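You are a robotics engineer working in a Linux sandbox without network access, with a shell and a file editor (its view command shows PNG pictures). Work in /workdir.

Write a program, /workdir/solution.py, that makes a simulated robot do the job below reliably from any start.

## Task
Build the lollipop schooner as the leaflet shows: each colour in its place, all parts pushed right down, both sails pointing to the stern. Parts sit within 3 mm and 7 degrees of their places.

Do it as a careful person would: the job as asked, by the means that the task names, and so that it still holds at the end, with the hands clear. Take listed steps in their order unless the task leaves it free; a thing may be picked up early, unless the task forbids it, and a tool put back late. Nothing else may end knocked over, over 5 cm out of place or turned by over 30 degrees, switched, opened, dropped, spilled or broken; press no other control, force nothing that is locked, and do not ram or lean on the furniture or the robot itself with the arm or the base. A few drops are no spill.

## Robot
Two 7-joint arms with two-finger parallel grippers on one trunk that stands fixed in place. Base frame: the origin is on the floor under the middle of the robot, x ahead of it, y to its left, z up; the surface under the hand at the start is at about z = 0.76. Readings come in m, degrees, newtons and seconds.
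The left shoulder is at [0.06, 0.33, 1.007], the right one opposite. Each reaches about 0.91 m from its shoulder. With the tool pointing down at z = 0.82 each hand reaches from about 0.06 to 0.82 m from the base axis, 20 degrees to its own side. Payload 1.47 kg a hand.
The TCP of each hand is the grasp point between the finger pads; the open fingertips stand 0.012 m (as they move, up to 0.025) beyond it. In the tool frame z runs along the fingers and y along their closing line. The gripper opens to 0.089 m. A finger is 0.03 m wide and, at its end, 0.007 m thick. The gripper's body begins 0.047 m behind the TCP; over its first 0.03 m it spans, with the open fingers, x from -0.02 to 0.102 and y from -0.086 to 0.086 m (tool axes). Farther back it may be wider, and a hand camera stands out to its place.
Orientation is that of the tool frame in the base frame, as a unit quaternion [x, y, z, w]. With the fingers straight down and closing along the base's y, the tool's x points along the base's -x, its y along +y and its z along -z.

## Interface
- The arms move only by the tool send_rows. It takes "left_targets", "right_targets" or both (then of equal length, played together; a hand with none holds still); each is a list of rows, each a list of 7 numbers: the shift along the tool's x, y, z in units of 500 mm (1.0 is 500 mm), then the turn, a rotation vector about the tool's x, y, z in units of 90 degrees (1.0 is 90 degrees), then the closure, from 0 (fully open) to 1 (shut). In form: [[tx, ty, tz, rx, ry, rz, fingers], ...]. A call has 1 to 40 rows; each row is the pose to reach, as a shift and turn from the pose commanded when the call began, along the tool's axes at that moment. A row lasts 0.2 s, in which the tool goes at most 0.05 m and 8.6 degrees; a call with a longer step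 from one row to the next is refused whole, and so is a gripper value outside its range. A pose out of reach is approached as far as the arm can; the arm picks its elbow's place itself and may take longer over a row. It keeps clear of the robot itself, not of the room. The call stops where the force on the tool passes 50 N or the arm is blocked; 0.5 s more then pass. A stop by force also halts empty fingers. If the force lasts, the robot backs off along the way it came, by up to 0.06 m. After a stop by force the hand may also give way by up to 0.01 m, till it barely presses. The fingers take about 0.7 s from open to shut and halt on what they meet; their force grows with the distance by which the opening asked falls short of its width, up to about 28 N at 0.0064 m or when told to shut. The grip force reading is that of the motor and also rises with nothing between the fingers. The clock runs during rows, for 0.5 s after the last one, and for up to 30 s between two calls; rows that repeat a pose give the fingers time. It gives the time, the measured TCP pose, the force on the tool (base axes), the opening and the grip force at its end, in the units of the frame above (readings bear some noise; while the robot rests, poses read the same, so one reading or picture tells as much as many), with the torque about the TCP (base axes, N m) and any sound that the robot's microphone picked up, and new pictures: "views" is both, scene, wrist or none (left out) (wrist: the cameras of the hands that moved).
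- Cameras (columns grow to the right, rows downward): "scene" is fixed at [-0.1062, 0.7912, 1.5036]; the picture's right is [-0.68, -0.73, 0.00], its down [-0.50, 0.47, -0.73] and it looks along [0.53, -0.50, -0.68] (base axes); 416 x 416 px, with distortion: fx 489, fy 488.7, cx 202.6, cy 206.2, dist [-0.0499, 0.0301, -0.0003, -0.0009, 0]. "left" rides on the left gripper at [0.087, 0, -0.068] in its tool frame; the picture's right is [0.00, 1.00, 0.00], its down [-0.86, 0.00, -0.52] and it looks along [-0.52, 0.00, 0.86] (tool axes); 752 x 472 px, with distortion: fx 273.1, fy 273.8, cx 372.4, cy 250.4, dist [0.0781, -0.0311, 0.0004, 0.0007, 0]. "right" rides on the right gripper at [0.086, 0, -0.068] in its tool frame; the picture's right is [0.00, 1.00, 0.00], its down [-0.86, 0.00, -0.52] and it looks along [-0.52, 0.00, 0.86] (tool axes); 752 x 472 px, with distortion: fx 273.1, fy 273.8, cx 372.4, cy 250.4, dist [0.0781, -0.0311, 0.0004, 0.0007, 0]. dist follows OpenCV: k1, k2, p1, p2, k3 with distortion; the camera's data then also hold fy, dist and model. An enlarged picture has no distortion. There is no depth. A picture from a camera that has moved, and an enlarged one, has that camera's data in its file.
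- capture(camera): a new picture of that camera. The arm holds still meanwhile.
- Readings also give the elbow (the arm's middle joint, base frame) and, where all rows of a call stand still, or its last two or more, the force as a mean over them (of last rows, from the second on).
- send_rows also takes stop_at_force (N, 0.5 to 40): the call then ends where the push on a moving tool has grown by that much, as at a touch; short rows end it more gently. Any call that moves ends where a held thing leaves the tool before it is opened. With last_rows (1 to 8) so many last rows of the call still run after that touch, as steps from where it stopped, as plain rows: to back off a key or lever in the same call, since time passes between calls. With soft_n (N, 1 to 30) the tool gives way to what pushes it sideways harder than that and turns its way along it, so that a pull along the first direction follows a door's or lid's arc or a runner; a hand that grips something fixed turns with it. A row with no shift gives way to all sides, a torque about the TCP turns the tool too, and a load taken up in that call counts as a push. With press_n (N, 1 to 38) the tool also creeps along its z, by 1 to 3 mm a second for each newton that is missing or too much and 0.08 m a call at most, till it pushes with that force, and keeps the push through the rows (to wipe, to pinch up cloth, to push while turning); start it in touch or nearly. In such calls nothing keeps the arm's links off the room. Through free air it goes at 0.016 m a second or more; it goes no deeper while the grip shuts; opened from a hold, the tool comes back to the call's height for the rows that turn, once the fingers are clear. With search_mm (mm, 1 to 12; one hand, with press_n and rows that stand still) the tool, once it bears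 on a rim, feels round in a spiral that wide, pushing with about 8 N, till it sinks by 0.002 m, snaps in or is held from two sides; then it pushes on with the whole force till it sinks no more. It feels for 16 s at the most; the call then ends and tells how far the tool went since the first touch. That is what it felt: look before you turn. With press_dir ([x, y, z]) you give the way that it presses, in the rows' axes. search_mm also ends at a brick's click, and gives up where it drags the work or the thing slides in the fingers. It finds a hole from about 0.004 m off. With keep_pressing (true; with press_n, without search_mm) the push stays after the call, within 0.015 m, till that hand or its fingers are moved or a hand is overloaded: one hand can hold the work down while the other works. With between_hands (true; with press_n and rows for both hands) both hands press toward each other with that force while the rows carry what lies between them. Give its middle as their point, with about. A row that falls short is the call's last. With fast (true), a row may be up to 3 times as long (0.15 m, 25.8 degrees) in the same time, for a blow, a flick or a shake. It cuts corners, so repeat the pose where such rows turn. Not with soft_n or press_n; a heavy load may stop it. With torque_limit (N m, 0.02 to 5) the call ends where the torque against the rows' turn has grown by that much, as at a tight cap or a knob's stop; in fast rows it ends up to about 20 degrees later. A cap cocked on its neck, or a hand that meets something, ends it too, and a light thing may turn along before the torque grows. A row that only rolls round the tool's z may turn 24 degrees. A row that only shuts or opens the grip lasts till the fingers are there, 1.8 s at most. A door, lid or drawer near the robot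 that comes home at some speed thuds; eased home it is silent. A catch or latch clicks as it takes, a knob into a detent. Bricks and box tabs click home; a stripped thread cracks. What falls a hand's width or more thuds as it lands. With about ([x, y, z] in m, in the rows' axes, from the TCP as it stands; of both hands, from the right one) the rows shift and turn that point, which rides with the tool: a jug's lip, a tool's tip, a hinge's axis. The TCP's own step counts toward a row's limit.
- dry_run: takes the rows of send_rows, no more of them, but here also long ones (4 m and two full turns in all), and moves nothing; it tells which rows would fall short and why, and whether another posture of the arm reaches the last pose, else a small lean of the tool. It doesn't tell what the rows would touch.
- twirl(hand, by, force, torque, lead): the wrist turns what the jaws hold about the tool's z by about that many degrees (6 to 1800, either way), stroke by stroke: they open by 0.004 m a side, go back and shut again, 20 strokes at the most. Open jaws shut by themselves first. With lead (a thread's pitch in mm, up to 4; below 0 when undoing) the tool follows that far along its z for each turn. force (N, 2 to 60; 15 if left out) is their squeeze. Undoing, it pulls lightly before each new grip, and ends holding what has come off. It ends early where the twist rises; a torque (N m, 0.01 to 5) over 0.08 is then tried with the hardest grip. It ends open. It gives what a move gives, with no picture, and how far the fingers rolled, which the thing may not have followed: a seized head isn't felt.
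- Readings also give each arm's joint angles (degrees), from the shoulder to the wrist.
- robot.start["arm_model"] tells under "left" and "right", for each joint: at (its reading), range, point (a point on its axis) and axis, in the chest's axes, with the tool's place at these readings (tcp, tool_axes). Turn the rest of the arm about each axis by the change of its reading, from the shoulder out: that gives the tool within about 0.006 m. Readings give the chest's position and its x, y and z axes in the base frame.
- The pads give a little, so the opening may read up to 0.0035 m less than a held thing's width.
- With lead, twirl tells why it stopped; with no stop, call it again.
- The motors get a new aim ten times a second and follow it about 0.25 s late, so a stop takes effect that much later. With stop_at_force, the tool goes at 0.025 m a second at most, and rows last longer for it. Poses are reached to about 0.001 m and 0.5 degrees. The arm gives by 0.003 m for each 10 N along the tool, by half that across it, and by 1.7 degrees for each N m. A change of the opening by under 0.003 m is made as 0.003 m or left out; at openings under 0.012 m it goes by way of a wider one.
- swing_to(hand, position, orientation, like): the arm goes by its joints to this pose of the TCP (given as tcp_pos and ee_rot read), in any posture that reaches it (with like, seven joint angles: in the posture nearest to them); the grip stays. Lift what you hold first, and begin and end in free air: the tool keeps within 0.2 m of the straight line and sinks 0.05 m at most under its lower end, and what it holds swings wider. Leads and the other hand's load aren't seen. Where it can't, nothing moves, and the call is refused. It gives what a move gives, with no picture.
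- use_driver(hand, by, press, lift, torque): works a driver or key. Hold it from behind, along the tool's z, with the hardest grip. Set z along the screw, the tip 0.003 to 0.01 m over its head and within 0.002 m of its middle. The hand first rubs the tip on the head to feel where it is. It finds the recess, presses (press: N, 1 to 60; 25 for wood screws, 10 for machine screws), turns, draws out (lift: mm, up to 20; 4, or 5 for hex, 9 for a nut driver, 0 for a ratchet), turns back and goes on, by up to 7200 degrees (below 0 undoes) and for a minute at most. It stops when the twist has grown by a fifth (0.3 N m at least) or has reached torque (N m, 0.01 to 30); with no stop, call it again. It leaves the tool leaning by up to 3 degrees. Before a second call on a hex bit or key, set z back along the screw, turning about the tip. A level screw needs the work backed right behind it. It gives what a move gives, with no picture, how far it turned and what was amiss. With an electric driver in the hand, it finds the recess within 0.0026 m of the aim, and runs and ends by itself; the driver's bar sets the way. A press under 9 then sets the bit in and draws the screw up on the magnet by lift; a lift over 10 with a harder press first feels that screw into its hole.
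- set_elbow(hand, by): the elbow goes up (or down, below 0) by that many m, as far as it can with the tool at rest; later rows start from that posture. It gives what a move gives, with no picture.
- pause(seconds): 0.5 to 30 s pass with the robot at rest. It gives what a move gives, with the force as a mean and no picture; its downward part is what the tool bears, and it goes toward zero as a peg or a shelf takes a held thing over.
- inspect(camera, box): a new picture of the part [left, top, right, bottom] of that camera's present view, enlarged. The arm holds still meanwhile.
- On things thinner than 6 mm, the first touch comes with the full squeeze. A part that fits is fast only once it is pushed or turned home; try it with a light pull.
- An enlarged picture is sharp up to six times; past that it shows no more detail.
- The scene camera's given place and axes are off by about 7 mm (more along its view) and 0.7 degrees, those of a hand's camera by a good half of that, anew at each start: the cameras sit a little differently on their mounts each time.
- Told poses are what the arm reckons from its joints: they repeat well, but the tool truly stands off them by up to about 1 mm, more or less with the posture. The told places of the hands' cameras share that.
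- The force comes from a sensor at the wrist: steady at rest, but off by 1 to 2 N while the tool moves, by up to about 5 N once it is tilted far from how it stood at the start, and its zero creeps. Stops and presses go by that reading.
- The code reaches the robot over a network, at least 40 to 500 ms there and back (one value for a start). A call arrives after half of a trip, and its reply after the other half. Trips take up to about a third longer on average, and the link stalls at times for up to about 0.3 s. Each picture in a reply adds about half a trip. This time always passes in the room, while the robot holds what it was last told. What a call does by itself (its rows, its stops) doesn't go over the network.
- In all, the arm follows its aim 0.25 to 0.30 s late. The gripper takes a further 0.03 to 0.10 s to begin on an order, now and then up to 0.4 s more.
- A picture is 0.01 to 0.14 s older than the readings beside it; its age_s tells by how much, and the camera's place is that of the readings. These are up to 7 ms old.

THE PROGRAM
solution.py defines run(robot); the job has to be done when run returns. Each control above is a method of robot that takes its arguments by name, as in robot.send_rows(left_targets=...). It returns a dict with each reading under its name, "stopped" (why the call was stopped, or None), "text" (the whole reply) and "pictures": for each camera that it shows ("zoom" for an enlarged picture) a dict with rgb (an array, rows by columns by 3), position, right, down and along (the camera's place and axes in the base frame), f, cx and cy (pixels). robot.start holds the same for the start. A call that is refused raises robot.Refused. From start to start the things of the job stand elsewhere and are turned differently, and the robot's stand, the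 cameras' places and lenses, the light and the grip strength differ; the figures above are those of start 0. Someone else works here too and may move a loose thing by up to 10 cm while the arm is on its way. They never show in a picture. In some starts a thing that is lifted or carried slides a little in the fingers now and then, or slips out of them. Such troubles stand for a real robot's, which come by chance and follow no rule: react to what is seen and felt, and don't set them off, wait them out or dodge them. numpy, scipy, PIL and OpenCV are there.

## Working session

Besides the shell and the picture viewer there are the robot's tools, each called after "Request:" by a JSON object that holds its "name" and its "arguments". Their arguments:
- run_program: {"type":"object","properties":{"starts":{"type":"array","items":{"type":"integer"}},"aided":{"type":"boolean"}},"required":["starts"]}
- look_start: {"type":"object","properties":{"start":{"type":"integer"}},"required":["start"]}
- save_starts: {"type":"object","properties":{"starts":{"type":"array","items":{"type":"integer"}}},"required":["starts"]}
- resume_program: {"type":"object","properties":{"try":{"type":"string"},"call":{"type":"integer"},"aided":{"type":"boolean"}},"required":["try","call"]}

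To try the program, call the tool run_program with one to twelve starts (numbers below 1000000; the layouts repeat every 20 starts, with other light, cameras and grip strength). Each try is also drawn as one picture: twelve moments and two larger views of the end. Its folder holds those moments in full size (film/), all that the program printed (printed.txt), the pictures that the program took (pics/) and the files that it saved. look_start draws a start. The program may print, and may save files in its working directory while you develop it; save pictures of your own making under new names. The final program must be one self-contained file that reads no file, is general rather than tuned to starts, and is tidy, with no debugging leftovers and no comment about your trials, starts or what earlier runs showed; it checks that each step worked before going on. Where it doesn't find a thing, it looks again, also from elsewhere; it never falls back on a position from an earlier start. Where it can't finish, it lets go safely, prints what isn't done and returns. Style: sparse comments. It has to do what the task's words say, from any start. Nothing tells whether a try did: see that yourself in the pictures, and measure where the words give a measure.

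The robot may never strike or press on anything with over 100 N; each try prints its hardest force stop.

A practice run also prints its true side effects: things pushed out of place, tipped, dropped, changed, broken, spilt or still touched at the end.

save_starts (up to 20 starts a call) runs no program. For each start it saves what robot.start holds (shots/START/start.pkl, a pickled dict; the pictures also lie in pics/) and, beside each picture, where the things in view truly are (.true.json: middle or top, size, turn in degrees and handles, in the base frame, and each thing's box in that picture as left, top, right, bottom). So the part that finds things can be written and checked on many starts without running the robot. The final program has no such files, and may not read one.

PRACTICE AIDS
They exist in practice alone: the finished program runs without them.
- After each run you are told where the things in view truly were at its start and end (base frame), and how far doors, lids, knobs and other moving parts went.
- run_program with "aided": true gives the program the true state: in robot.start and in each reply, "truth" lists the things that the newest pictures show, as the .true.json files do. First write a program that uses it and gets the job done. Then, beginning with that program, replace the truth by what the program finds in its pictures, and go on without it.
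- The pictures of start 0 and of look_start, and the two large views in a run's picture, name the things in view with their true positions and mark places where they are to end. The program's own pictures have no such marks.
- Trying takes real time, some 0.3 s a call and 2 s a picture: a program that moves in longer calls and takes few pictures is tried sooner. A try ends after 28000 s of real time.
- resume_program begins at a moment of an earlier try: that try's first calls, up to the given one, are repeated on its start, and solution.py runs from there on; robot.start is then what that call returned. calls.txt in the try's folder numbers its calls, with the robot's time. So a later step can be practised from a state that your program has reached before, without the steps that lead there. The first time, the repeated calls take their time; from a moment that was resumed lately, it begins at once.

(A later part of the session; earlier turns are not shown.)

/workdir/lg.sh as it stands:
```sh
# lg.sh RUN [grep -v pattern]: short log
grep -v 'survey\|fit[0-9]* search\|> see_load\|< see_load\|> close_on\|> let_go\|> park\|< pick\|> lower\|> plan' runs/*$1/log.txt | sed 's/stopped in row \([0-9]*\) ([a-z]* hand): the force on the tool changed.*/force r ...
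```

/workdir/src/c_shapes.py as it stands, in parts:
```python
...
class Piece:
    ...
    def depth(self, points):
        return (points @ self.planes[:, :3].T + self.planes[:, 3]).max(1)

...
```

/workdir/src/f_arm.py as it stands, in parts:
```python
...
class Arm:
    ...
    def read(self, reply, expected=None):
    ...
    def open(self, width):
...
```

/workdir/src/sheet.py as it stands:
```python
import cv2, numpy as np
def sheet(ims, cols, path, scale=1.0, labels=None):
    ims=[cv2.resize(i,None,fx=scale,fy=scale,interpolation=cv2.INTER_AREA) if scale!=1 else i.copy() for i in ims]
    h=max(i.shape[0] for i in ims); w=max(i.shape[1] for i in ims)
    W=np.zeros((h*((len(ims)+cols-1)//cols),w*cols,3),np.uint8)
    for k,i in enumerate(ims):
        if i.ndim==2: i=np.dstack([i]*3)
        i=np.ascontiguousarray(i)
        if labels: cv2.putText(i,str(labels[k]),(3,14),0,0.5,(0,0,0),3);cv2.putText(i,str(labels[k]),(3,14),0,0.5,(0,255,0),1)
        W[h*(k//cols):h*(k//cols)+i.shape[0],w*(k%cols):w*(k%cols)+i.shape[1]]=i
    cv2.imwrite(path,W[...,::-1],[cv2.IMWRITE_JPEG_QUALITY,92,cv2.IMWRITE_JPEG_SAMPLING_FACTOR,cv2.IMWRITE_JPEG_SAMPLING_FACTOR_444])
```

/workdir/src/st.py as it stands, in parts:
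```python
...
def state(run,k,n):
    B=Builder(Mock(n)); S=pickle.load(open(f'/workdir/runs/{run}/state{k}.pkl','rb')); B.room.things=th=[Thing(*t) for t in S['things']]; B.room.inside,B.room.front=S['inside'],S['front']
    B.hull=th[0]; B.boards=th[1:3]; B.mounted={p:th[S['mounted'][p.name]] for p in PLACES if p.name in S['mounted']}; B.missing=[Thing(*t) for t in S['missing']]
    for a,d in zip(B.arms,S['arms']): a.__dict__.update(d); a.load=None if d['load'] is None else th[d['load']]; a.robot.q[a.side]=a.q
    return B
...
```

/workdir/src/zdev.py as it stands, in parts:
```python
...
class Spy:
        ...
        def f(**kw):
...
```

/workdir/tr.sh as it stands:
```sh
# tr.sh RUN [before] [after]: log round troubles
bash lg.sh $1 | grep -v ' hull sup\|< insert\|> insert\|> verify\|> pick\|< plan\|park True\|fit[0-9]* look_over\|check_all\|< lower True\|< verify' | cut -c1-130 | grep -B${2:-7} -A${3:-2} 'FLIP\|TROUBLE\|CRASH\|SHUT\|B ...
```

Request:
{"name": "run_program", "arguments": {"starts": [29,25,27,30,31,33], "aided": true}}

```text
start 29: the program ran to its end; ended at 896 s after 479 calls; force stops 0; side effects: none; picture: runs/036_start29/film.png
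truly, at the start (base frame, m): boat hull middle [0.443, 0.09, 0.789], turned -92.0 degrees; mast middle [0.381, 0.413, 0.867], turned -87.0 degrees; red sail middle [0.53, 0.332, 0.817], turned -87.0 degrees; yellow pennant middle [0.389, 0.521, 0.779], turned 0.0 degrees; mast middle [0.384, 0.338, 0.867], turned -87.0 degrees; white sail middle [0.464, 0.339, 0.817], turned -87.0 degrees; blue pennant middle [0.37, 0.476, 0.779], turned -50.0 degrees; red lollipop middle [0.605, -0.079, 0.769], turned -158.0 degrees; teal lollipop middle [0.536, -0.186, 0.811], turned -90.0 degrees; teal lollipop middle [0.491, -0.293, 0.782], turned -5.0 degrees; red lollipop middle [0.537, -0.245, 0.811], turned -90.0 degrees; white cabin middle [0.371, -0.113, 0.786], turned -105.0 degrees; small lifebuoy middle [0.336, -0.317, 0.773], turned -17.0 degrees; red rudder middle [0.552, -0.365, 0.771], turned -101.0 degrees; schooner leaflet middle [0.72, 0.08, 0.893], turned -90.0 degrees; lollipop board middle [0.462, -0.215, 0.785], turned -90.0 degrees
truly, at the end (base frame, m): boat hull middle [0.44, 0.089, 0.789], turned -94.0 degrees; mast middle [0.441, 0.115, 0.881], turned -135.0 degrees; red sail middle [0.438, 0.046, 0.904], turned -95.0 degrees; yellow pennant middle [0.437, 0.032, 0.97], turned -94.0 degrees; mast middle [0.435, 0.014, 0.881], turned -102.0 degrees; white sail middle [0.445, 0.157, 0.904], turned -95.0 degrees; blue pennant middle [0.443, 0.133, 0.969], turned -94.0 degrees; red lollipop middle [0.404, 0.046, 0.825], turned -42.0 degrees; teal lollipop middle [0.469, 0.042, 0.825], turned -81.0 degrees; teal lollipop middle [0.407, 0.094, 0.825], turned 97.0 degrees; red lollipop middle [0.472, 0.09, 0.825], turned 90.0 degrees; white cabin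 middle [0.446, 0.171, 0.827], turned -94.0 degrees; small lifebuoy middle [0.446, 0.171, 0.842], turned -94.0 degrees; red rudder middle [0.45, 0.238, 0.799], turned -93.0 degrees; side plate middle [0.43, -0.64, 0.77], turned -90.0 degrees; wrapped whale biscuit middle [0.647, 0.647, 0.813], turned -54.0 degrees
Trouble: no hold on the red lollipop.
Trouble: no hold on the red lollipop.
The schooner is built.
calls 479 time 896 real 904 cpu 143

start 25: the program ran to its end; ended at 960 s after 487 calls; force stops 0; side effects: none; picture: runs/036_start25/film.png
truly, at the start (base frame, m): boat hull middle [0.553, 0.074, 0.789], turned 5.0 degrees; mast middle [0.492, 0.385, 0.867], turned -90.0 degrees; red sail middle [0.637, 0.297, 0.817], turned -90.0 degrees; yellow pennant middle [0.467, 0.432, 0.779], turned 173.0 degrees; mast middle [0.492, 0.31, 0.867], turned -90.0 degrees; white sail middle [0.572, 0.307, 0.817], turned -90.0 degrees; blue pennant middle [0.413, 0.288, 0.764], turned 51.0 degrees; red lollipop middle [0.591, -0.142, 0.774], turned 178.0 degrees; teal lollipop middle [0.712, -0.221, 0.769], turned -153.0 degrees; teal lollipop middle [0.725, -0.283, 0.769], turned 83.0 degrees; red lollipop middle [0.595, -0.277, 0.782], turned 180.0 degrees; white cabin middle [0.465, -0.171, 0.786], turned -149.0 degrees; small lifebuoy middle [0.574, -0.377, 0.775], turned 15.0 degrees; red rudder middle [0.458, -0.317, 0.775], turned -78.0 degrees; rigging board middle [0.562, 0.365, 0.782], turned -90.0 degrees; lollipop board middle [0.562, -0.265, 0.785], turned -90.0 degrees
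truly, at the end (base frame, m): boat hull middle [0.553, 0.074, 0.789], turned 5.0 degrees; mast middle [0.526, 0.072, 0.881], turned -117.0 degrees; red sail middle [0.596, 0.078, 0.904], turned 6.0 degrees; yellow pennant middle [0.61, 0.079, 0.97], turned 5.0 degrees; mast middle [0.628, 0.081, 0.881], turned -112.0 degrees; white sail middle [0.483, 0.068, 0.903], turned 6.0 degrees; blue pennant middle [0.507, 0.07, 0.97], turned 5.0 degrees; red lollipop middle [0.546, 0.107, 0.825], turned 88.0 degrees; teal lollipop middle [0.595, 0.111, 0.825], turned -39.0 degrees; teal lollipop middle [0.553, 0.041, 0.825], turned -87.0 degrees; red lollipop middle [0.6, 0.046, 0.825], turned -122.0 degrees; white cabin middle [0.47, 0.067, 0.827], turned -175.0 degrees; small lifebuoy middle [0.471, 0.067, 0.842], turned 5.0 degrees; red rudder middle [0.403, 0.06, 0.799], turned 6.0 degrees; side plate middle [0.53, 0.79, 0.77], turned -90.0 degrees; side plate middle [0.53, -0.69, 0.77], turned -90.0 degrees
The schooner is built.
calls 487 time 960 real 973 cpu 123

start 27: the program ran to its end; ended at 771 s after 400 calls; force stops 0; side effects: none; picture: runs/036_start27/film.png
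truly, at the start (base frame, m): boat hull middle [0.427, 0.098, 0.789], turned -112.0 degrees; mast middle [0.392, 0.435, 0.867], turned -90.0 degrees; red sail middle [0.537, 0.347, 0.817], turned -90.0 degrees; yellow pennant middle [0.335, 0.497, 0.779], turned -51.0 degrees; mast middle [0.392, 0.36, 0.867], turned -90.0 degrees; white sail middle [0.472, 0.357, 0.817], turned -90.0 degrees; blue pennant middle [0.479, 0.529, 0.779], turned -141.0 degrees; red lollipop middle [0.577, -0.121, 0.79], turned -157.0 degrees; teal lollipop middle [0.571, -0.249, 0.79], turned 74.0 degrees; teal lollipop middle [0.486, -0.355, 0.778], turned 91.0 degrees; red lollipop middle [0.437, -0.292, 0.778], turned -136.0 degrees; white cabin middle [0.348, -0.204, 0.786], turned 60.0 degrees; small lifebuoy middle [0.466, -0.11, 0.775], turned -31.0 degrees; red rudder middle [0.404, -0.13, 0.775], turned 18.0 degrees; lollipop board middle [0.465, -0.224, 0.785], turned -92.0 degrees; schooner leaflet middle [0.72, 0.08, 0.893], turned -90.0 degrees
truly, at the end (base frame, m): boat hull middle [0.427, 0.098, 0.789], turned -112.0 degrees; mast middle [0.399, 0.027, 0.881], turned -142.0 degrees; red sail middle [0.411, 0.057, 0.904], turned -112.0 degrees; yellow pennant middle [0.405, 0.043, 0.97], turned -112.0 degrees; mast middle [0.437, 0.123, 0.881], turned -121.0 degrees; white sail middle [0.453, 0.162, 0.904], turned -112.0 degrees; blue pennant middle [0.443, 0.139, 0.97], turned -111.0 degrees; red lollipop middle [0.458, 0.088, 0.825], turned 136.0 degrees; teal lollipop middle [0.44, 0.044, 0.825], turned 16.0 degrees; teal lollipop middle [0.397, 0.113, 0.825], turned 95.0 degrees; red lollipop middle [0.38, 0.067, 0.825], turned -168.0 degrees; white cabin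 middle [0.457, 0.175, 0.827], turned 68.0 degrees; small lifebuoy middle [0.458, 0.175, 0.842], turned 68.0 degrees; red rudder middle [0.482, 0.237, 0.799], turned -112.0 degrees; side plate middle [0.43, -0.64, 0.77], turned -90.0 degrees; rigging board middle [0.462, 0.415, 0.782], turned -90.0 degrees
The schooner is built.
calls 400 time 770 real 814 cpu 125

start 30: the program ran to its end; ended at 804 s after 445 calls; force stops 0; side effects: none; picture: runs/036_start30/film.png
truly, at the start (base frame, m): boat hull middle [0.494, 0.238, 0.789], turned -92.0 degrees; mast middle [0.423, 0.577, 0.867], turned -89.0 degrees; red sail middle [0.57, 0.493, 0.817], turned -89.0 degrees; yellow pennant middle [0.502, 0.683, 0.779], turned 46.0 degrees; mast middle [0.425, 0.502, 0.867], turned -89.0 degrees; white sail middle [0.505, 0.501, 0.817], turned -89.0 degrees; blue pennant middle [0.403, 0.678, 0.779], turned -92.0 degrees; red lollipop middle [0.673, 0.02, 0.769], turned -125.0 degrees; teal lollipop middle [0.663, -0.064, 0.773], turned -24.0 degrees; teal lollipop middle [0.493, -0.183, 0.779], turned -39.0 degrees; red lollipop middle [0.486, -0.22, 0.774], turned -84.0 degrees; white cabin middle [0.406, -0.183, 0.786], turned 130.0 degrees; small lifebuoy middle [0.384, -0.058, 0.772], turned 114.0 degrees; red rudder middle [0.49, -0.228, 0.766], turned 153.0 degrees; rigging board middle [0.494, 0.558, 0.782], turned -89.0 degrees; lollipop board middle [0.512, -0.065, 0.785], turned -90.0 degrees
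truly, at the end (base frame, m): boat hull middle [0.493, 0.238, 0.789], turned -92.0 degrees; mast middle [0.49, 0.161, 0.881], turned -148.0 degrees; red sail middle [0.492, 0.193, 0.904], turned -92.0 degrees; yellow pennant middle [0.491, 0.178, 0.97], turned -92.0 degrees; mast middle [0.494, 0.265, 0.881], turned -126.0 degrees; white sail middle [0.496, 0.307, 0.903], turned -92.0 degrees; blue pennant middle [0.495, 0.284, 0.97], turned -92.0 degrees; red lollipop middle [0.458, 0.193, 0.825], turned -33.0 degrees; teal lollipop middle [0.524, 0.191, 0.825], turned -37.0 degrees; teal lollipop middle [0.459, 0.241, 0.825], turned 125.0 degrees; red lollipop middle [0.527, 0.239, 0.825], turned -106.0 degrees; white cabin middle [0.496, 0.32, 0.827], turned -92.0 degrees; small lifebuoy middle [0.496, 0.32, 0.842], turned 178.0 degrees; red rudder middle [0.498, 0.387, 0.799], turned -93.0 degrees; side plate middle [0.48, -0.49, 0.77], turned -90.0 degrees; rigging board middle [0.493, 0.558, 0.782], turned -89.0 degrees
Trouble: the red lollipop is not where it was.
The schooner is built.
calls 445 time 804 real 899 cpu 154

start 31: the program ran to its end; ended at 807 s after 441 calls; force stops 0; side effects: none; picture: runs/036_start31/film.png
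truly, at the start (base frame, m): boat hull middle [0.51, 0.115, 0.789], turned -136.0 degrees; mast middle [0.432, 0.449, 0.867], turned -90.0 degrees; red sail middle [0.577, 0.363, 0.817], turned -90.0 degrees; yellow pennant middle [0.556, 0.541, 0.779], turned 80.0 degrees; mast middle [0.432, 0.374, 0.867], turned -90.0 degrees; white sail middle [0.512, 0.373, 0.817], turned -90.0 degrees; blue pennant middle [0.557, 0.478, 0.779], turned -90.0 degrees; red lollipop middle [0.609, -0.121, 0.782], turned 172.0 degrees; teal lollipop middle [0.576, -0.183, 0.811], turned -93.0 degrees; teal lollipop middle [0.52, -0.343, 0.782], turned -120.0 degrees; red lollipop middle [0.528, -0.23, 0.782], turned 21.0 degrees; white cabin middle [0.459, -0.096, 0.786], turned 48.0 degrees; small lifebuoy middle [0.394, -0.342, 0.774], turned 67.0 degrees; red rudder middle [0.392, -0.211, 0.775], turned 143.0 degrees; lollipop board middle [0.501, -0.208, 0.785], turned -93.0 degrees; rigging board middle [0.502, 0.43, 0.782], turned -90.0 degrees
truly, at the end (base frame, m): boat hull middle [0.51, 0.115, 0.789], turned -136.0 degrees; mast middle [0.53, 0.134, 0.881], turned -119.0 degrees; red sail middle [0.479, 0.084, 0.904], turned -137.0 degrees; yellow pennant middle [0.468, 0.074, 0.97], turned -135.0 degrees; mast middle [0.456, 0.062, 0.881], turned -137.0 degrees; white sail middle [0.559, 0.164, 0.904], turned -134.0 degrees; blue pennant middle [0.543, 0.147, 0.97], turned -136.0 degrees; red lollipop middle [0.536, 0.094, 0.825], turned -155.0 degrees; teal lollipop middle [0.501, 0.061, 0.825], turned -168.0 degrees; teal lollipop middle [0.491, 0.141, 0.825], turned 5.0 degrees; red lollipop middle [0.455, 0.108, 0.825], turned 63.0 degrees; white cabin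 middle [0.57, 0.173, 0.827], turned 44.0 degrees; small lifebuoy middle [0.569, 0.173, 0.842], turned 137.0 degrees; red rudder middle [0.618, 0.22, 0.799], turned -136.0 degrees; rigging board middle [0.501, 0.43, 0.782], turned -90.0 degrees; side plate middle [0.48, -0.64, 0.77], turned -90.0 degrees
Trouble: the rudder cannot be passed to the other hand.
Trouble: the left arm was stopped on its way.
The schooner is built.
calls 441 time 807 real 849 cpu 164

start 33: the program ran to its end; ended at 236 s after 134 calls; force stops 0; side effects: none; picture: runs/036_start33/film.png
truly, at the start (base frame, m): boat hull middle [0.483, 0.244, 0.789], turned -101.0 degrees; mast middle [0.439, 0.576, 0.867], turned -90.0 degrees; red sail middle [0.585, 0.489, 0.817], turned -90.0 degrees; yellow pennant middle [0.56, 0.699, 0.77], turned 172.0 degrees; mast middle [0.44, 0.501, 0.867], turned -90.0 degrees; white sail middle [0.52, 0.499, 0.817], turned -90.0 degrees; blue pennant middle [0.386, 0.577, 0.779], turned 23.0 degrees; red lollipop middle [0.62, 0.048, 0.782], turned 26.0 degrees; teal lollipop middle [0.543, -0.04, 0.778], turned -10.0 degrees; teal lollipop middle [0.516, -0.121, 0.778], turned 178.0 degrees; red lollipop middle [0.562, -0.098, 0.794], turned -63.0 degrees; white cabin middle [0.415, -0.17, 0.786], turned -80.0 degrees; small lifebuoy middle [0.549, -0.188, 0.775], turned 171.0 degrees; red rudder middle [0.469, -0.233, 0.766], turned 145.0 degrees; lollipop board middle [0.512, -0.065, 0.785], turned -90.0 degrees; rigging board middle [0.509, 0.556, 0.782], turned -90.0 degrees
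truly, at the end (base frame, m): boat hull middle [0.483, 0.244, 0.789], turned -101.0 degrees; mast middle [0.439, 0.576, 0.867], turned -90.0 degrees; red sail middle [0.585, 0.489, 0.817], turned -90.0 degrees; yellow pennant middle [0.56, 0.699, 0.77], turned 172.0 degrees; mast middle [0.44, 0.501, 0.867], turned -90.0 degrees; white sail middle [0.52, 0.499, 0.817], turned -90.0 degrees; blue pennant middle [0.386, 0.577, 0.779], turned 23.0 degrees; red lollipop middle [0.62, 0.048, 0.782], turned 26.0 degrees; teal lollipop middle [0.543, -0.04, 0.778], turned -10.0 degrees; teal lollipop middle [0.516, -0.121, 0.778], turned 178.0 degrees; red lollipop middle [0.562, -0.098, 0.794], turned -63.0 degrees; white cabin middle [0.415, -0.17, 0.786], turned -80.0 degrees; small lifebuoy middle [0.549, -0.188, 0.775], turned 171.0 degrees; red rudder middle [0.673, 0.538, 0.766], turned -133.0 degrees; striped menu card middle [0.744, 0.606, 0.802], turned -55.0 degrees; wrapped sailboat biscuit middle [0.836, 0.603, 0.831], turned -54.0 degrees
Trouble: the rudder cannot be passed to the other hand.
Trouble: no hold on the rudder.
Trouble: no hold on the rudder.
Trouble: no hold on the rudder.
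Trouble: no hold on the rudder.
CAP
calls 134 time 236 real 262 cpu 53
```

```bash
cd /workdir && bash lg.sh 036_start33 | cut -c1-150 | head -90
```

```text
 31 43 < plan 5.46 left cost 5.5 w38 tilts [2, 90] at[ -6. -19.9 22. ] 
 31 43 > mount rudder rudder left cost 5.5 w38 tilts [2, 90] at[ -6. -19.9 22. ]
 31 43 > pick rudder left cost 5.5 w38 tilts [2, 90] at[ -6. -19.9 22. ]
 33 74 < park True 
 37 80 fit5 look_again rudder sup 0.75/260 moved[-0. -0.8 -0.5] 4.6deg err[-0.4 -0.3 0.7] tilt 84/84
 39 85 < close_on True width 38.1
 47 99 > insert left rudder 
 51 105 fit6 see_load rudder sup 0.81/346 moved[ 0.4 -1.5 -1.1] 3.5deg err[-1.1 -1.1 -0.6] tilt 3/3
 51 105 fit6 see_load hull sup 0.78/137 moved[-0.2 -0.3 -0.5] 0.1deg err[-0.3 -0.5 0. ] tilt 0/0
 52 106 < insert False 
 52 106 > pass_on left rudder
 52 106 TROUBLE the rudder cannot be passed to the other hand
 52 106 > recover 
 54 111 > set_down left
 54 111 < plan 5.1 left cost 5.1 w38 tilts [9, 75] at[ -6. -20.5 23.8] 
 58 118 REFUSED swing_to it found no way there; nothing moved
 60 120 REFUSED swing_to it found no way there; nothing moved
 61 120 REFUSED swing_to it found no way there; nothing moved
 62 123 STOP send_rows force row 15
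 63 123 REFUSED swing_to it found no way there; nothing moved
 64 126 STOP send_rows force row 5
 64 126 < plan 5.35 left cost 5.4 w38 tilts [6, 90] at[ -6. -19.9 22. ] 
 71 142 STOP send_rows force row 12
 73 145 > locate rudder
 73 145 > look_over [673.8 536.5 785. ] 0.125 0
 82 155 fit7 look_over rigging board sup 0.81/814 moved[ 0.1 -0.3 0. ] 0.1deg 
 82 155 fit8 look_over red sail sup 0.80/555 moved[ 0.1 0.4 -0.6] 0.6deg err[-0.1 0.2 0.2] tilt 1/1
 82 155 < plan 5.21 left cost 5.2 w38 tilts [6, 90] at[ -6. -19.9 22. ] 
 82 155 > mount rudder rudder left cost 5.2 w38 tilts [6, 90] at[ -6. -19.9 22. ]
 82 155 > pick rudder left cost 5.2 w38 tilts [6, 90] at[ -6. -19.9 22. ]
 84 162 < park True 
 87 165 fit10 look_again rudder sup 0.72/260 moved[ 0.3 -0.5 -0.5] 1.6deg err[ 0.9 -1.1 1.4] tilt 84/84
 88 168 STOP send_rows force row 11
 89 170 < close_on False width 48.0
 89 170 TROUBLE no hold on the rudder
 89 170 > locate rudder
 89 170 > look_over [673.9 536.9 785. ] 0.125 0
 99 181 fit11 look_over rigging board sup 0.80/808 moved[-0.2 0.1 -0.3] 0.1deg err[0.4 0. 0.5] tilt 0/0
 99 181 fit12 look_over red sail sup 0.80/562 moved[-0.2 0.2 -0.4] 0.4deg err[-0.3 0.4 -0.2] tilt 1/1
 99 181 < plan 5.32 left cost 5.3 w38 tilts [6, 90] at[ -6. -19.9 22. ] 
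 99 181 > mount rudder rudder left cost 5.3 w38 tilts [6, 90] at[ -6. -19.9 22. ]
 99 181 > pick rudder left cost 5.3 w38 tilts [6, 90] at[ -6. -19.9 22. ]
 99 181 < park True 
 102 187 fit14 look_again rudder sup 0.73/260 moved[ 0.4 -0.7 -0.6] 2.3deg err[ 0.7 -1. 0.5] tilt 84/84
 103 190 STOP send_rows force row 12
 104 192 < close_on False width 48.0
 104 192 TROUBLE no hold on the rudder
 104 192 > locate rudder
 104 192 > look_over [673.7 537. 785. ] 0.125 0
 114 203 fit15 look_over rigging board sup 0.79/804 moved[-0.2 0.1 -0.1] 0.1deg err[0.2 0.1 0.4] tilt 0/0
 114 203 fit16 look_over red sail sup 0.80/562 moved[-0.1 -0.3 0.1] 0.2deg err[-0.4 0.1 -0.1] tilt 1/1
 114 203 < plan 5.36 left cost 5.4 w38 tilts [6, 90] at[ -6. -19.9 22. ] 
 114 203 > mount rudder rudder left cost 5.4 w38 tilts [6, 90] at[ -6. -19.9 22. ]
 114 203 > pick rudder left cost 5.4 w38 tilts [6, 90] at[ -6. -19.9 22. ]
 114 203 < park True 
 117 209 fit18 look_again rudder sup 0.72/260 moved[ 0.3 -0.5 -0.4] 2.2deg err[ 0.5 -0.8 0.4] tilt 84/84
 118 212 STOP send_rows force row 12
 119 214 < close_on False width 48.0
 119 214 TROUBLE no hold on the rudder
 119 214 > locate rudder
 119 214 > look_over [673.5 537.2 785. ] 0.125 0
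 129 225 fit19 look_over rigging board sup 0.82/814 moved[0.3 0.2 0.1] 0.1deg err[0.5 0.3 0.5] tilt 0/0
 129 225 fit20 look_over red sail sup 0.80/561 moved[0.3 0.1 0.1] 0.2deg err[-0.1 0.2 -0. ] tilt 1/1
 129 225 < plan 5.31 left cost 5.3 w38 tilts [5, 90] at[ -6. -19.9 22. ] 
 129 225 > mount rudder rudder left cost 5.3 w38 tilts [5, 90] at[ -6. -19.9 22. ]
 129 225 > pick rudder left cost 5.3 w38 tilts [5, 90] at[ -6. -19.9 22. ]
 129 225 < park True 
 132 231 fit22 look_again rudder sup 0.74/260 moved[ 0.5 -0.7 -0.6] 1.7deg err[ 0.7 -0.8 0.3] tilt 84/84
 133 234 STOP send_rows force row 10
 134 236 < close_on False width 48.0
 134 236 TROUBLE no hold on the rudder
 134 236 CAP
 134 236 END real 262 cpu 53
```

```bash
cd /workdir && bash tr.sh 036_start31 10 3; echo; bash tr.sh 036_start29 6 2; echo; bash tr.sh 036_start30 5 3; cat src/meas.py; ls runs/036_start33
```

```text
 34 50 > mount rudder rudder right cost 1.7 w38 tilts [7] at[-6. 21.9 16. ]
 39 87 fit5 look_again rudder sup 0.69/260 moved[ 0.9 0.1 -0.4] 1.8deg err[ 0.4 -0.3 -0.4] tilt 84/84
 41 92 < close_on True width 38.5
 42 95 > pass_on right rudder
 42 95 TROUBLE the rudder cannot be passed to the other hand
 42 95 > recover 
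 44 103 > set_down right
 47 116 STOP send_rows force row 13
--
 116 252 < close_on True width 39.2
 123 264 fit22 see_load lifebuoy sup 0.74/520 moved[ 0.3 -0.8 0.3] 0.8deg err[1.2 0. 0.6] tilt 0/0
 127 269 fit23 see_load lifebuoy sup 0.76/520 moved[-0. -0. -0.] 0.1deg err[1.4 0.4 0.7] tilt 1/1
 128 272 STOP send_rows force row 6
 132 274 fit24 verify lifebuoy sup 0.77/520 moved[-0.4 0.5 0.3] 0.2deg err[1.4 0.4 0.8] tilt 0/0
 132 274 > mount mast main mast left cost 0.1 w10 tilts [0, 0] at[ 0. 0. 119.7]
 141 292 fit25 look_again mast sup 0.80/197 moved[-0.2 0.6 0.3] 0.2deg err[-0.5 0.6 0.5] tilt 0/0
 143 297 < close_on True width 10.1
 145 302 STOP swing_to stopped (left hand): the held thing left the tool
 145 302 SOUND heard: thud
 145 302 TROUBLE the left arm was stopped on its way
 145 302 > recover 
 147 305 > locate mast
 147 305 > look_over [469.4 282.2 785. ] 0.125 0

 272 513 fit38 see_load teal lollipop sup 0.73/381 moved[-0.6 0.2 -0.4] 1.6deg err[ 0.4 -0.9 0. ] tilt 2/1
 277 519 fit39 verify teal lollipop sup 0.79/439 moved[-1.7 0.2 -0.1] 2.8deg err[-1.3 -0. 1.1] tilt 0/0
 277 519 > mount red lollipop fore starboard lollipop right cost 4.4 w26 tilts [23, 63] at[18.5 -3.1 6.5]
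 284 535 fit40 look_again red lollipop sup 0.78/246 moved[-0.5 -0.5 -0.2] 1.2deg err[-0.3 0.2 -0.7] tilt 79/80
 285 539 STOP send_rows force row 13
 286 540 < close_on False width 31.6
 286 540 TROUBLE no hold on the red lollipop
 286 540 > locate red lollipop
 286 540 > look_over [604.7 -78.8 785. ] 0.125 0
--
 306 582 > locate red lollipop
 306 582 > look_over [605.4 -79.4 785. ] 0.125 0
 319 601 > mount red lollipop fore starboard lollipop left cost 4.0 w26 tilts [16, 90] at[-19.6 -3.8 8.2]
 326 615 fit46 look_again red lollipop sup 0.81/260 moved[-0. 1.1 0.8] 1.4deg err[ 0. 1.6 -0.4] tilt 79/80
 327 619 STOP send_rows force row 12
 328 622 < close_on False width 36.3
 328 622 TROUBLE no hold on the red lollipop
 328 622 > locate red lollipop
 328 622 > look_over [600. -85.4 785. ] 0.125 0

 168 301 STOP send_rows stopped in row 3 (left hand): it sank and bears again, or is held from two sides
 172 304 fit25 verify mast sup 0.73/454 moved[ 1.7 1.3 -1. ] 4.0deg err[ 1.2 1.1 -0.8] tilt 2/0
 178 315 fit26 verify mast sup 0.77/458 moved[0.6 0.2 0.8] 6.6deg err[-0. -0.2 1. ] tilt 0/0
 178 315 > mount red lollipop aft port lollipop right cost 2.5 w26 tilts [40, 38] at[13.5 -4.8 10.3]
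 184 328 fit27 look_again red lollipop sup 0.05/260 moved[-0.3 0.5 0.1] 5.4deg err[-10.2 51.7 6.2] tilt 74/80
 184 328 TROUBLE the red lollipop is not where it was
 184 328 > locate red lollipop
 184 328 > look_over [ 485.8 -219.3 785. ] 0.125 0
 195 347 > mount red lollipop aft port lollipop left cost 1.7 w26 tilts [36, 45] at[20.3 -0. 7.5]
import pickle,sys
from scipy.optimize import least_squares
sys.path.insert(0,'/workdir/src')
from sheet import *
exec(open('/workdir/src/a_math.py').read())
np.set_printoptions(precision=2,suppress=True,linewidth=200)
def camT(p):
    return pose(p['position'],Rotation.from_matrix(np.column_stack([p['right'],p['down'],p['along']])).as_matrix())
def KD(p):
    return np.array([[p['f'],0,p['cx']],[0,p.get('fy',p['f']),p['cy']],[0,0,1.]]),np.array(p.get('dist',np.zeros(5)),float)
def proj(p,pts,d=np.zeros(6)):
    K,D=KD(p); v=apply(inv(camT(p)@twist(d)),np.atleast_2d(pts))
    return cv2.projectPoints(v,np.zeros(3),np.zeros(3),K,D)[0][:,0]
def ray(p,uv,d=np.zeros(6)):
    K,D=KD(p); n=cv2.undistortPoints(np.array(uv,float).reshape(-1,1,2),K,D)[:,0]
    C=camT(p)@twist(d); return C[:3,3],unit(np.c_[n,np.ones(len(n))]@C[:3,:3].T)
def onplane(p,uv,pt,n,d=np.zeros(6)):
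    o,r=ray(p,uv,d); return o+r*((np.array(pt)-o)@n/(r@n))[:,None]
def ortho(p,T,x0,x1,y0,y1,res,d=np.zeros(6),grid=10):
    xs=np.arange(x0,x1,res); ys=np.arange(y1,y0,-res); gx,gy=np.meshgrid(xs,ys)
    uv=proj(p,apply(T,np.c_[gx.ravel(),gy.ravel(),0*gx.ravel()]*MM),d).reshape(gx.shape+(2,)).astype('float32')
    im=cv2.remap(p['rgb'],uv[...,0],uv[...,1],cv2.INTER_CUBIC)
    ov=im.copy()
    for x in range(int(np.ceil(x0/grid))*grid,int(x1),grid):
        u=int(round((x-x0)/res)); cv2.line(ov,(u,0),(u,9999),(0,255,0),1); cv2.putText(im,str(x),(u+1,10),0,0.35,(255,0,255));cv2.putText(ov,str(x),(u+1,10),0,0.35,(255,0,255))
    for y in range(int(np.ceil(y0/grid))*grid,int(y1),grid):
        v=int(round((y1-y)/res)); cv2.line(ov,(0,v),(9999,v),(0,255,0),1); cv2.putText(im,str(y),(0,v-1),0,0.35,(255,0,255));cv2.putText(ov,str(y),(0,v-1),0,0.35,(255,0,255))
    return cv2.addWeighted(im,0.7,ov,0.3,0)
L={l['name']:l for l in pickle.load(open('/workdir/runs/004_start0/log.pkl','rb'))}
calls.txt
film
film.png
log.txt
ov
pics
printed.txt
solution.py
state104.pkl
state119.pkl
state134.pkl
state52.pkl
state89.pkl
```

View /workdir/runs/036_start33/film.png

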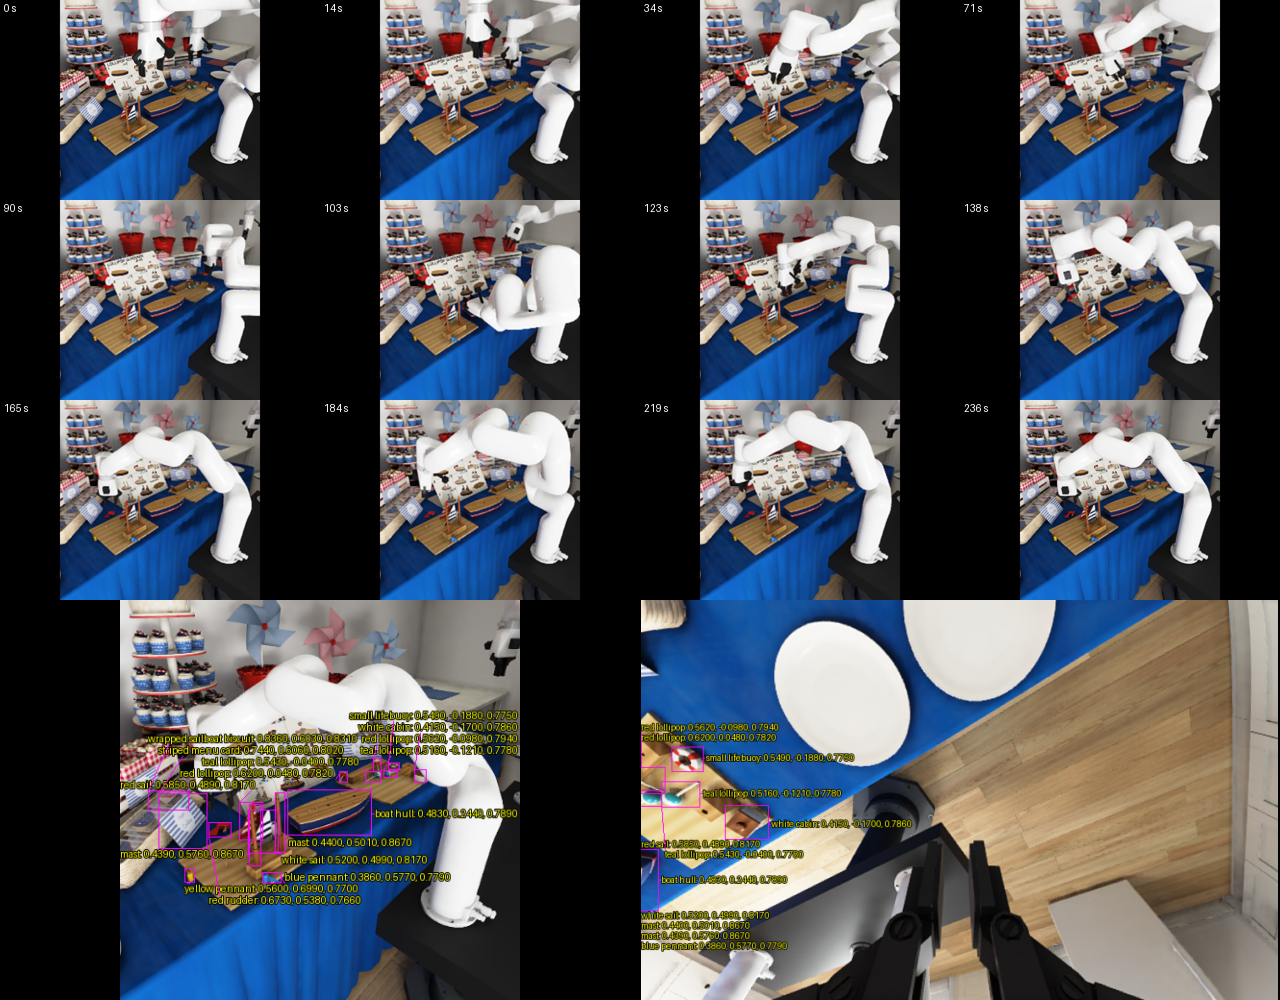

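```bash
cd /workdir && sed -n 52,92p runs/036_start33/calls.txt | cut -c1-220; ls runs/036_start33/ov; cat ov.py
```

```text
52 106.3 s send_rows
53 108.8 s send_rows
54 110.7 s send_rows
55 114.5 s swing_to
56 116.6 s swing_to
57 118.4 s swing_to
58 119.5 s swing_to
59 123.2 s send_rows
60 125.5 s send_rows
61 130.9 s swing_to
62 132.6 s swing_to
63 134.5 s swing_to
64 136.1 s swing_to
65 137.8 s swing_to
66 139.2 s swing_to
67 142.2 s send_rows
68 143.2 s send_rows
69 145.2 s send_rows
70 146.4 s send_rows
71 148.4 s swing_to
72 148.5 s capture
73 150.1 s swing_to
74 150.2 s capture
75 152.7 s swing_to
76 152.8 s capture
77 155.3 s swing_to
78 155.4 s capture
79 160.1 s swing_to
80 161.7 s swing_to
81 162.9 s send_rows
82 165.4 s swing_to
83 165.5 s inspect
84 168.3 s send_rows
85 169.9 s send_rows
86 171.2 s send_rows
87 173.3 s swing_to
88 173.4 s capture
89 174.8 s swing_to
90 174.8 s capture
91 177.3 s swing_to
92 177.4 s capture
001_survey.jpg
002_survey.jpg
003_search.jpg
004_search.jpg
005_look_again.jpg
006_see_load.jpg
009_search.jpg
010_look_again.jpg
013_search.jpg
014_look_again.jpg
017_search.jpg
018_look_again.jpg
021_search.jpg
022_look_again.jpg
import sys,glob,cv2,numpy as np
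d=glob.glob(f'/workdir/runs/*{sys.argv[1]}')[0] if not sys.argv[1].startswith('runs') else sys.argv[1]
ims=[cv2.imread(glob.glob(f'{d}/ov/{int(k):03d}_*')[0]) for k in sys.argv[2:]]
ims=[np.pad(i,((0,0),(0,1504-i.shape[1]),(0,0))) for i in ims]
W=np.vstack(ims); s=min(1,1450/W.shape[0]); cv2.imwrite('/workdir/v/a.jpg',cv2.resize(W,None,fx=s,fy=s,interpolation=cv2.INTER_AREA))
```

```bash
cd /workdir && ls runs/036_start33/film; python3 - <<'E'
import cv2,glob,numpy as np
fs=sorted(glob.glob('/workdir/runs/036_start33/film/*'))
ims=[cv2.imread(f) for f in fs]; print([i.shape for i in ims])
a=np.hstack([cv2.resize(ims[k],(600,600),interpolation=cv2.INTER_CUBIC) for k in (6,11)])
b=cv2.imread('/workdir/runs/036_start33/ov/022_look_again.jpg')[:, :1200]
cv2.imwrite('/workdir/v/a.jpg',np.vstack([a,b]))
E
cat > /tmp/t29.py <<'E'
exec(open('/workdir/src/st.py').read())
B=state('036_start33',134,33); a=B.arms[0]; print(np.degrees(a.q),a.T[:3,3]*1e3,a.T[:3,:3].round(2),a.width)
room=B.room
xs=np.arange(0.64,0.80,0.01); ys=np.arange(0.44,0.68,0.015)
print('   ',np.round(ys*1e3).astype(int))
for x in xs: print(round(x*1e3),np.round(room.depth(np.array([[x,y,0] for y in ys]))*1e3).astype(int))
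print([(t.kind,(t.T[:3,3]*1e3).round(),t.T[:3,:3].round(2)) for t in B.missing])
print([ (u['name'],u['centre'],u.get('size')) for u in a.robot.start['truth'] if u['centre'][0]>0.68 and 0.4<u['centre'][1]<0.75])
E
python3 /tmp/t29.py
```

```text
00_0s.png
01_14s.png
02_34s.png
03_71s.png
04_90s.png
05_103s.png
06_123s.png
07_138s.png
08_165s.png
09_184s.png
10_219s.png
11_236s.png
[(400, 640, 3), (400, 640, 3), (400, 640, 3), (400, 640, 3), (400, 640, 3), (400, 640, 3), (400, 640, 3), (400, 640, 3), (400, 640, 3), (400, 640, 3), (400, 640, 3), (400, 640, 3)]
[-25.   41.4   9.7  79.4  -1.1  57.  -60.9] [686.7 514.5 844.3] [[ 0.7 -0.7  0.1]
 [-0.7 -0.7 -0.1]
 [ 0.1  0.  -1. ]] 0.048
    [440 455 470 485 500 515 530 545 560 575 590 605 620 635 650 665 680]
640 [-42 -49 -59 -67 -80 -93 -99 -93 -84 -74 -66 -61 -56 -53 -54 -57 -62]
650 [-34 -42 -54 -62 -75 -88 -93 -86 -78 -68 -58 -53 -48 -45 -46 -50 -55]
660 [-23 -34 -46 -55 -70 -86 -83 -76 -67 -58 -49 -43 -38 -33 -34 -38 -46]
670 [-17 -28 -41 -52 -68 -84 -77 -70 -61 -52 -42 -35 -30 -25 -26 -30 -39]
680 [ -9 -22 -38 -50 -66 -76 -67 -60 -51 -42 -34 -26 -18 -13 -16 -20 -29]
690 [ -4 -20 -36 -48 -64 -70 -61 -54 -44 -35 -26 -20 -11  -6  -8 -14 -22]
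700 [ -4 -20 -36 -48 -64 -60 -51 -44 -34 -26 -17 -11   4   8   6  -6 -14]
710 [ -4 -20 -36 -48 -64 -54 -44 -38 -28 -20 -11  -4   9  16  11  -4  -8]
720 [ -4 -20 -36 -48 -56 -45 -34 -28 -20  -9   4   9  17  26  14   8   6]
730 [ -4 -20 -36 -48 -50 -39 -28 -22 -13  -4   9  14  23  32  20  14  13]
740 [ -4 -20 -36 -48 -43 -31 -20 -11  -4   9  18  26  34  39  30  26  25]
750 [ -4 -20 -36 -48 -39 -26 -14  -6   6  14  26  31  40  46  38  34  33]
760 [ -4 -20 -36 -48 -37 -21  -6   6  17  26  34  41  50  55  48  46  45]
770 [ -4 -20 -34 -46 -36 -20  -4  11  22  31  40  48  57  62  56  54  53]
780 [  4 -16 -32 -44 -36 -20  -4  12  26  39  50  57  66  73  68  66  65]
790 [  4 -16 -32 -44 -36 -20  -4   9  22  38  54  63  73  79  76  74  73]
800 [  4 -16 -32 -44 -38 -23 -11   4  20  36  52  64  80  91  88  86  85]
[('rudder', array([672., 520., 768.]), array([[-0.7,  0.1,  0.7],
       [-0.7, -0.1, -0.7],
       [ 0. , -1. ,  0.1]]))]
[]Traceback (most recent call last):
  File "<stdin>", line 6, in <module>
    return _nx.concatenate(arrs, 0, dtype=dtype, casting=casting)
           ~~~~~~~~~~~~~~~^^^^^^^^^^^^^^^^^^^^^^^^^^^^^^^^^^^^^^^
ValueError: all the input array dimensions except for the concatenation axis must match exactly, but along dimension 1, the array at index 0 has size 1200 and the array at index 1 has size 752
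```

View /workdir/v/a.jpg

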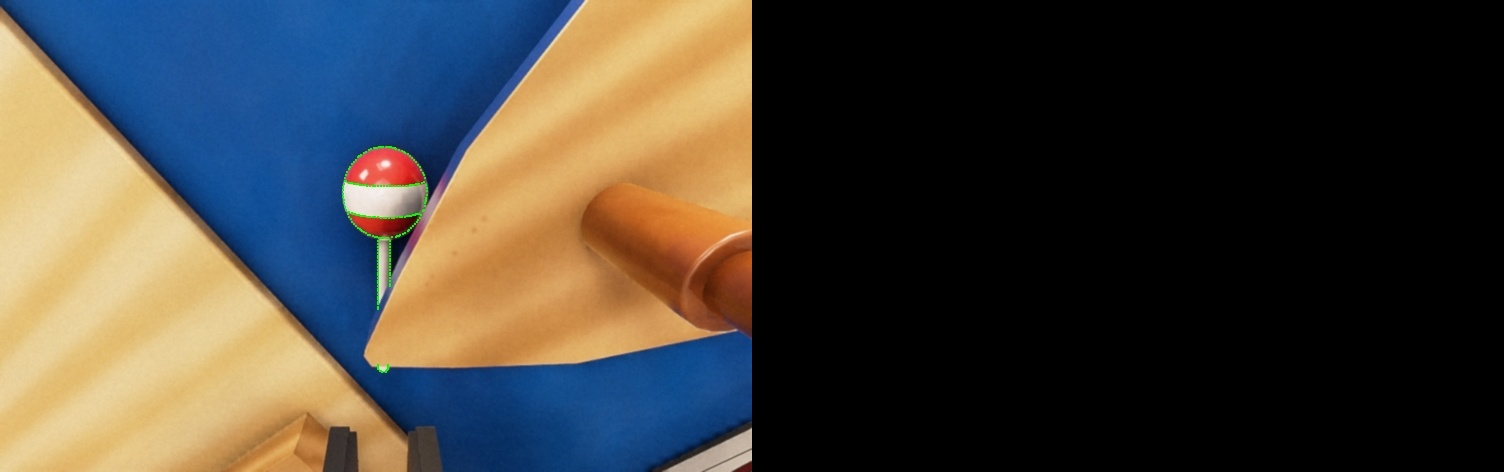

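```bash
cd /workdir && python3 - <<'E'
import cv2,glob,numpy as np
fs=sorted(glob.glob('/workdir/runs/036_start33/film/*'))
ims=[cv2.imread(f) for f in fs]
a=np.hstack([cv2.resize(ims[k][:,120:520],(600,600),interpolation=cv2.INTER_CUBIC) for k in (6,11)])
b=cv2.imread('/workdir/runs/036_start33/ov/022_look_again.jpg')
ps=sorted(glob.glob('/workdir/runs/036_start33/pics/*.png'),key=lambda f:int(f.split('/')[-1].split('_')[0]))
c=cv2.imread(ps[-2]); print(ps[-4:])
cv2.imwrite('/workdir/v/a.jpg',np.vstack([np.pad(a,((0,0),(0,304),(0,0))),np.hstack([b,cv2.resize(c,(752,472))])]))
E
```

```text
['/workdir/runs/036_start33/pics/149_left.png', '/workdir/runs/036_start33/pics/151_left.png', '/workdir/runs/036_start33/pics/154_left.png', '/workdir/runs/036_start33/pics/158_zoom.png']
```

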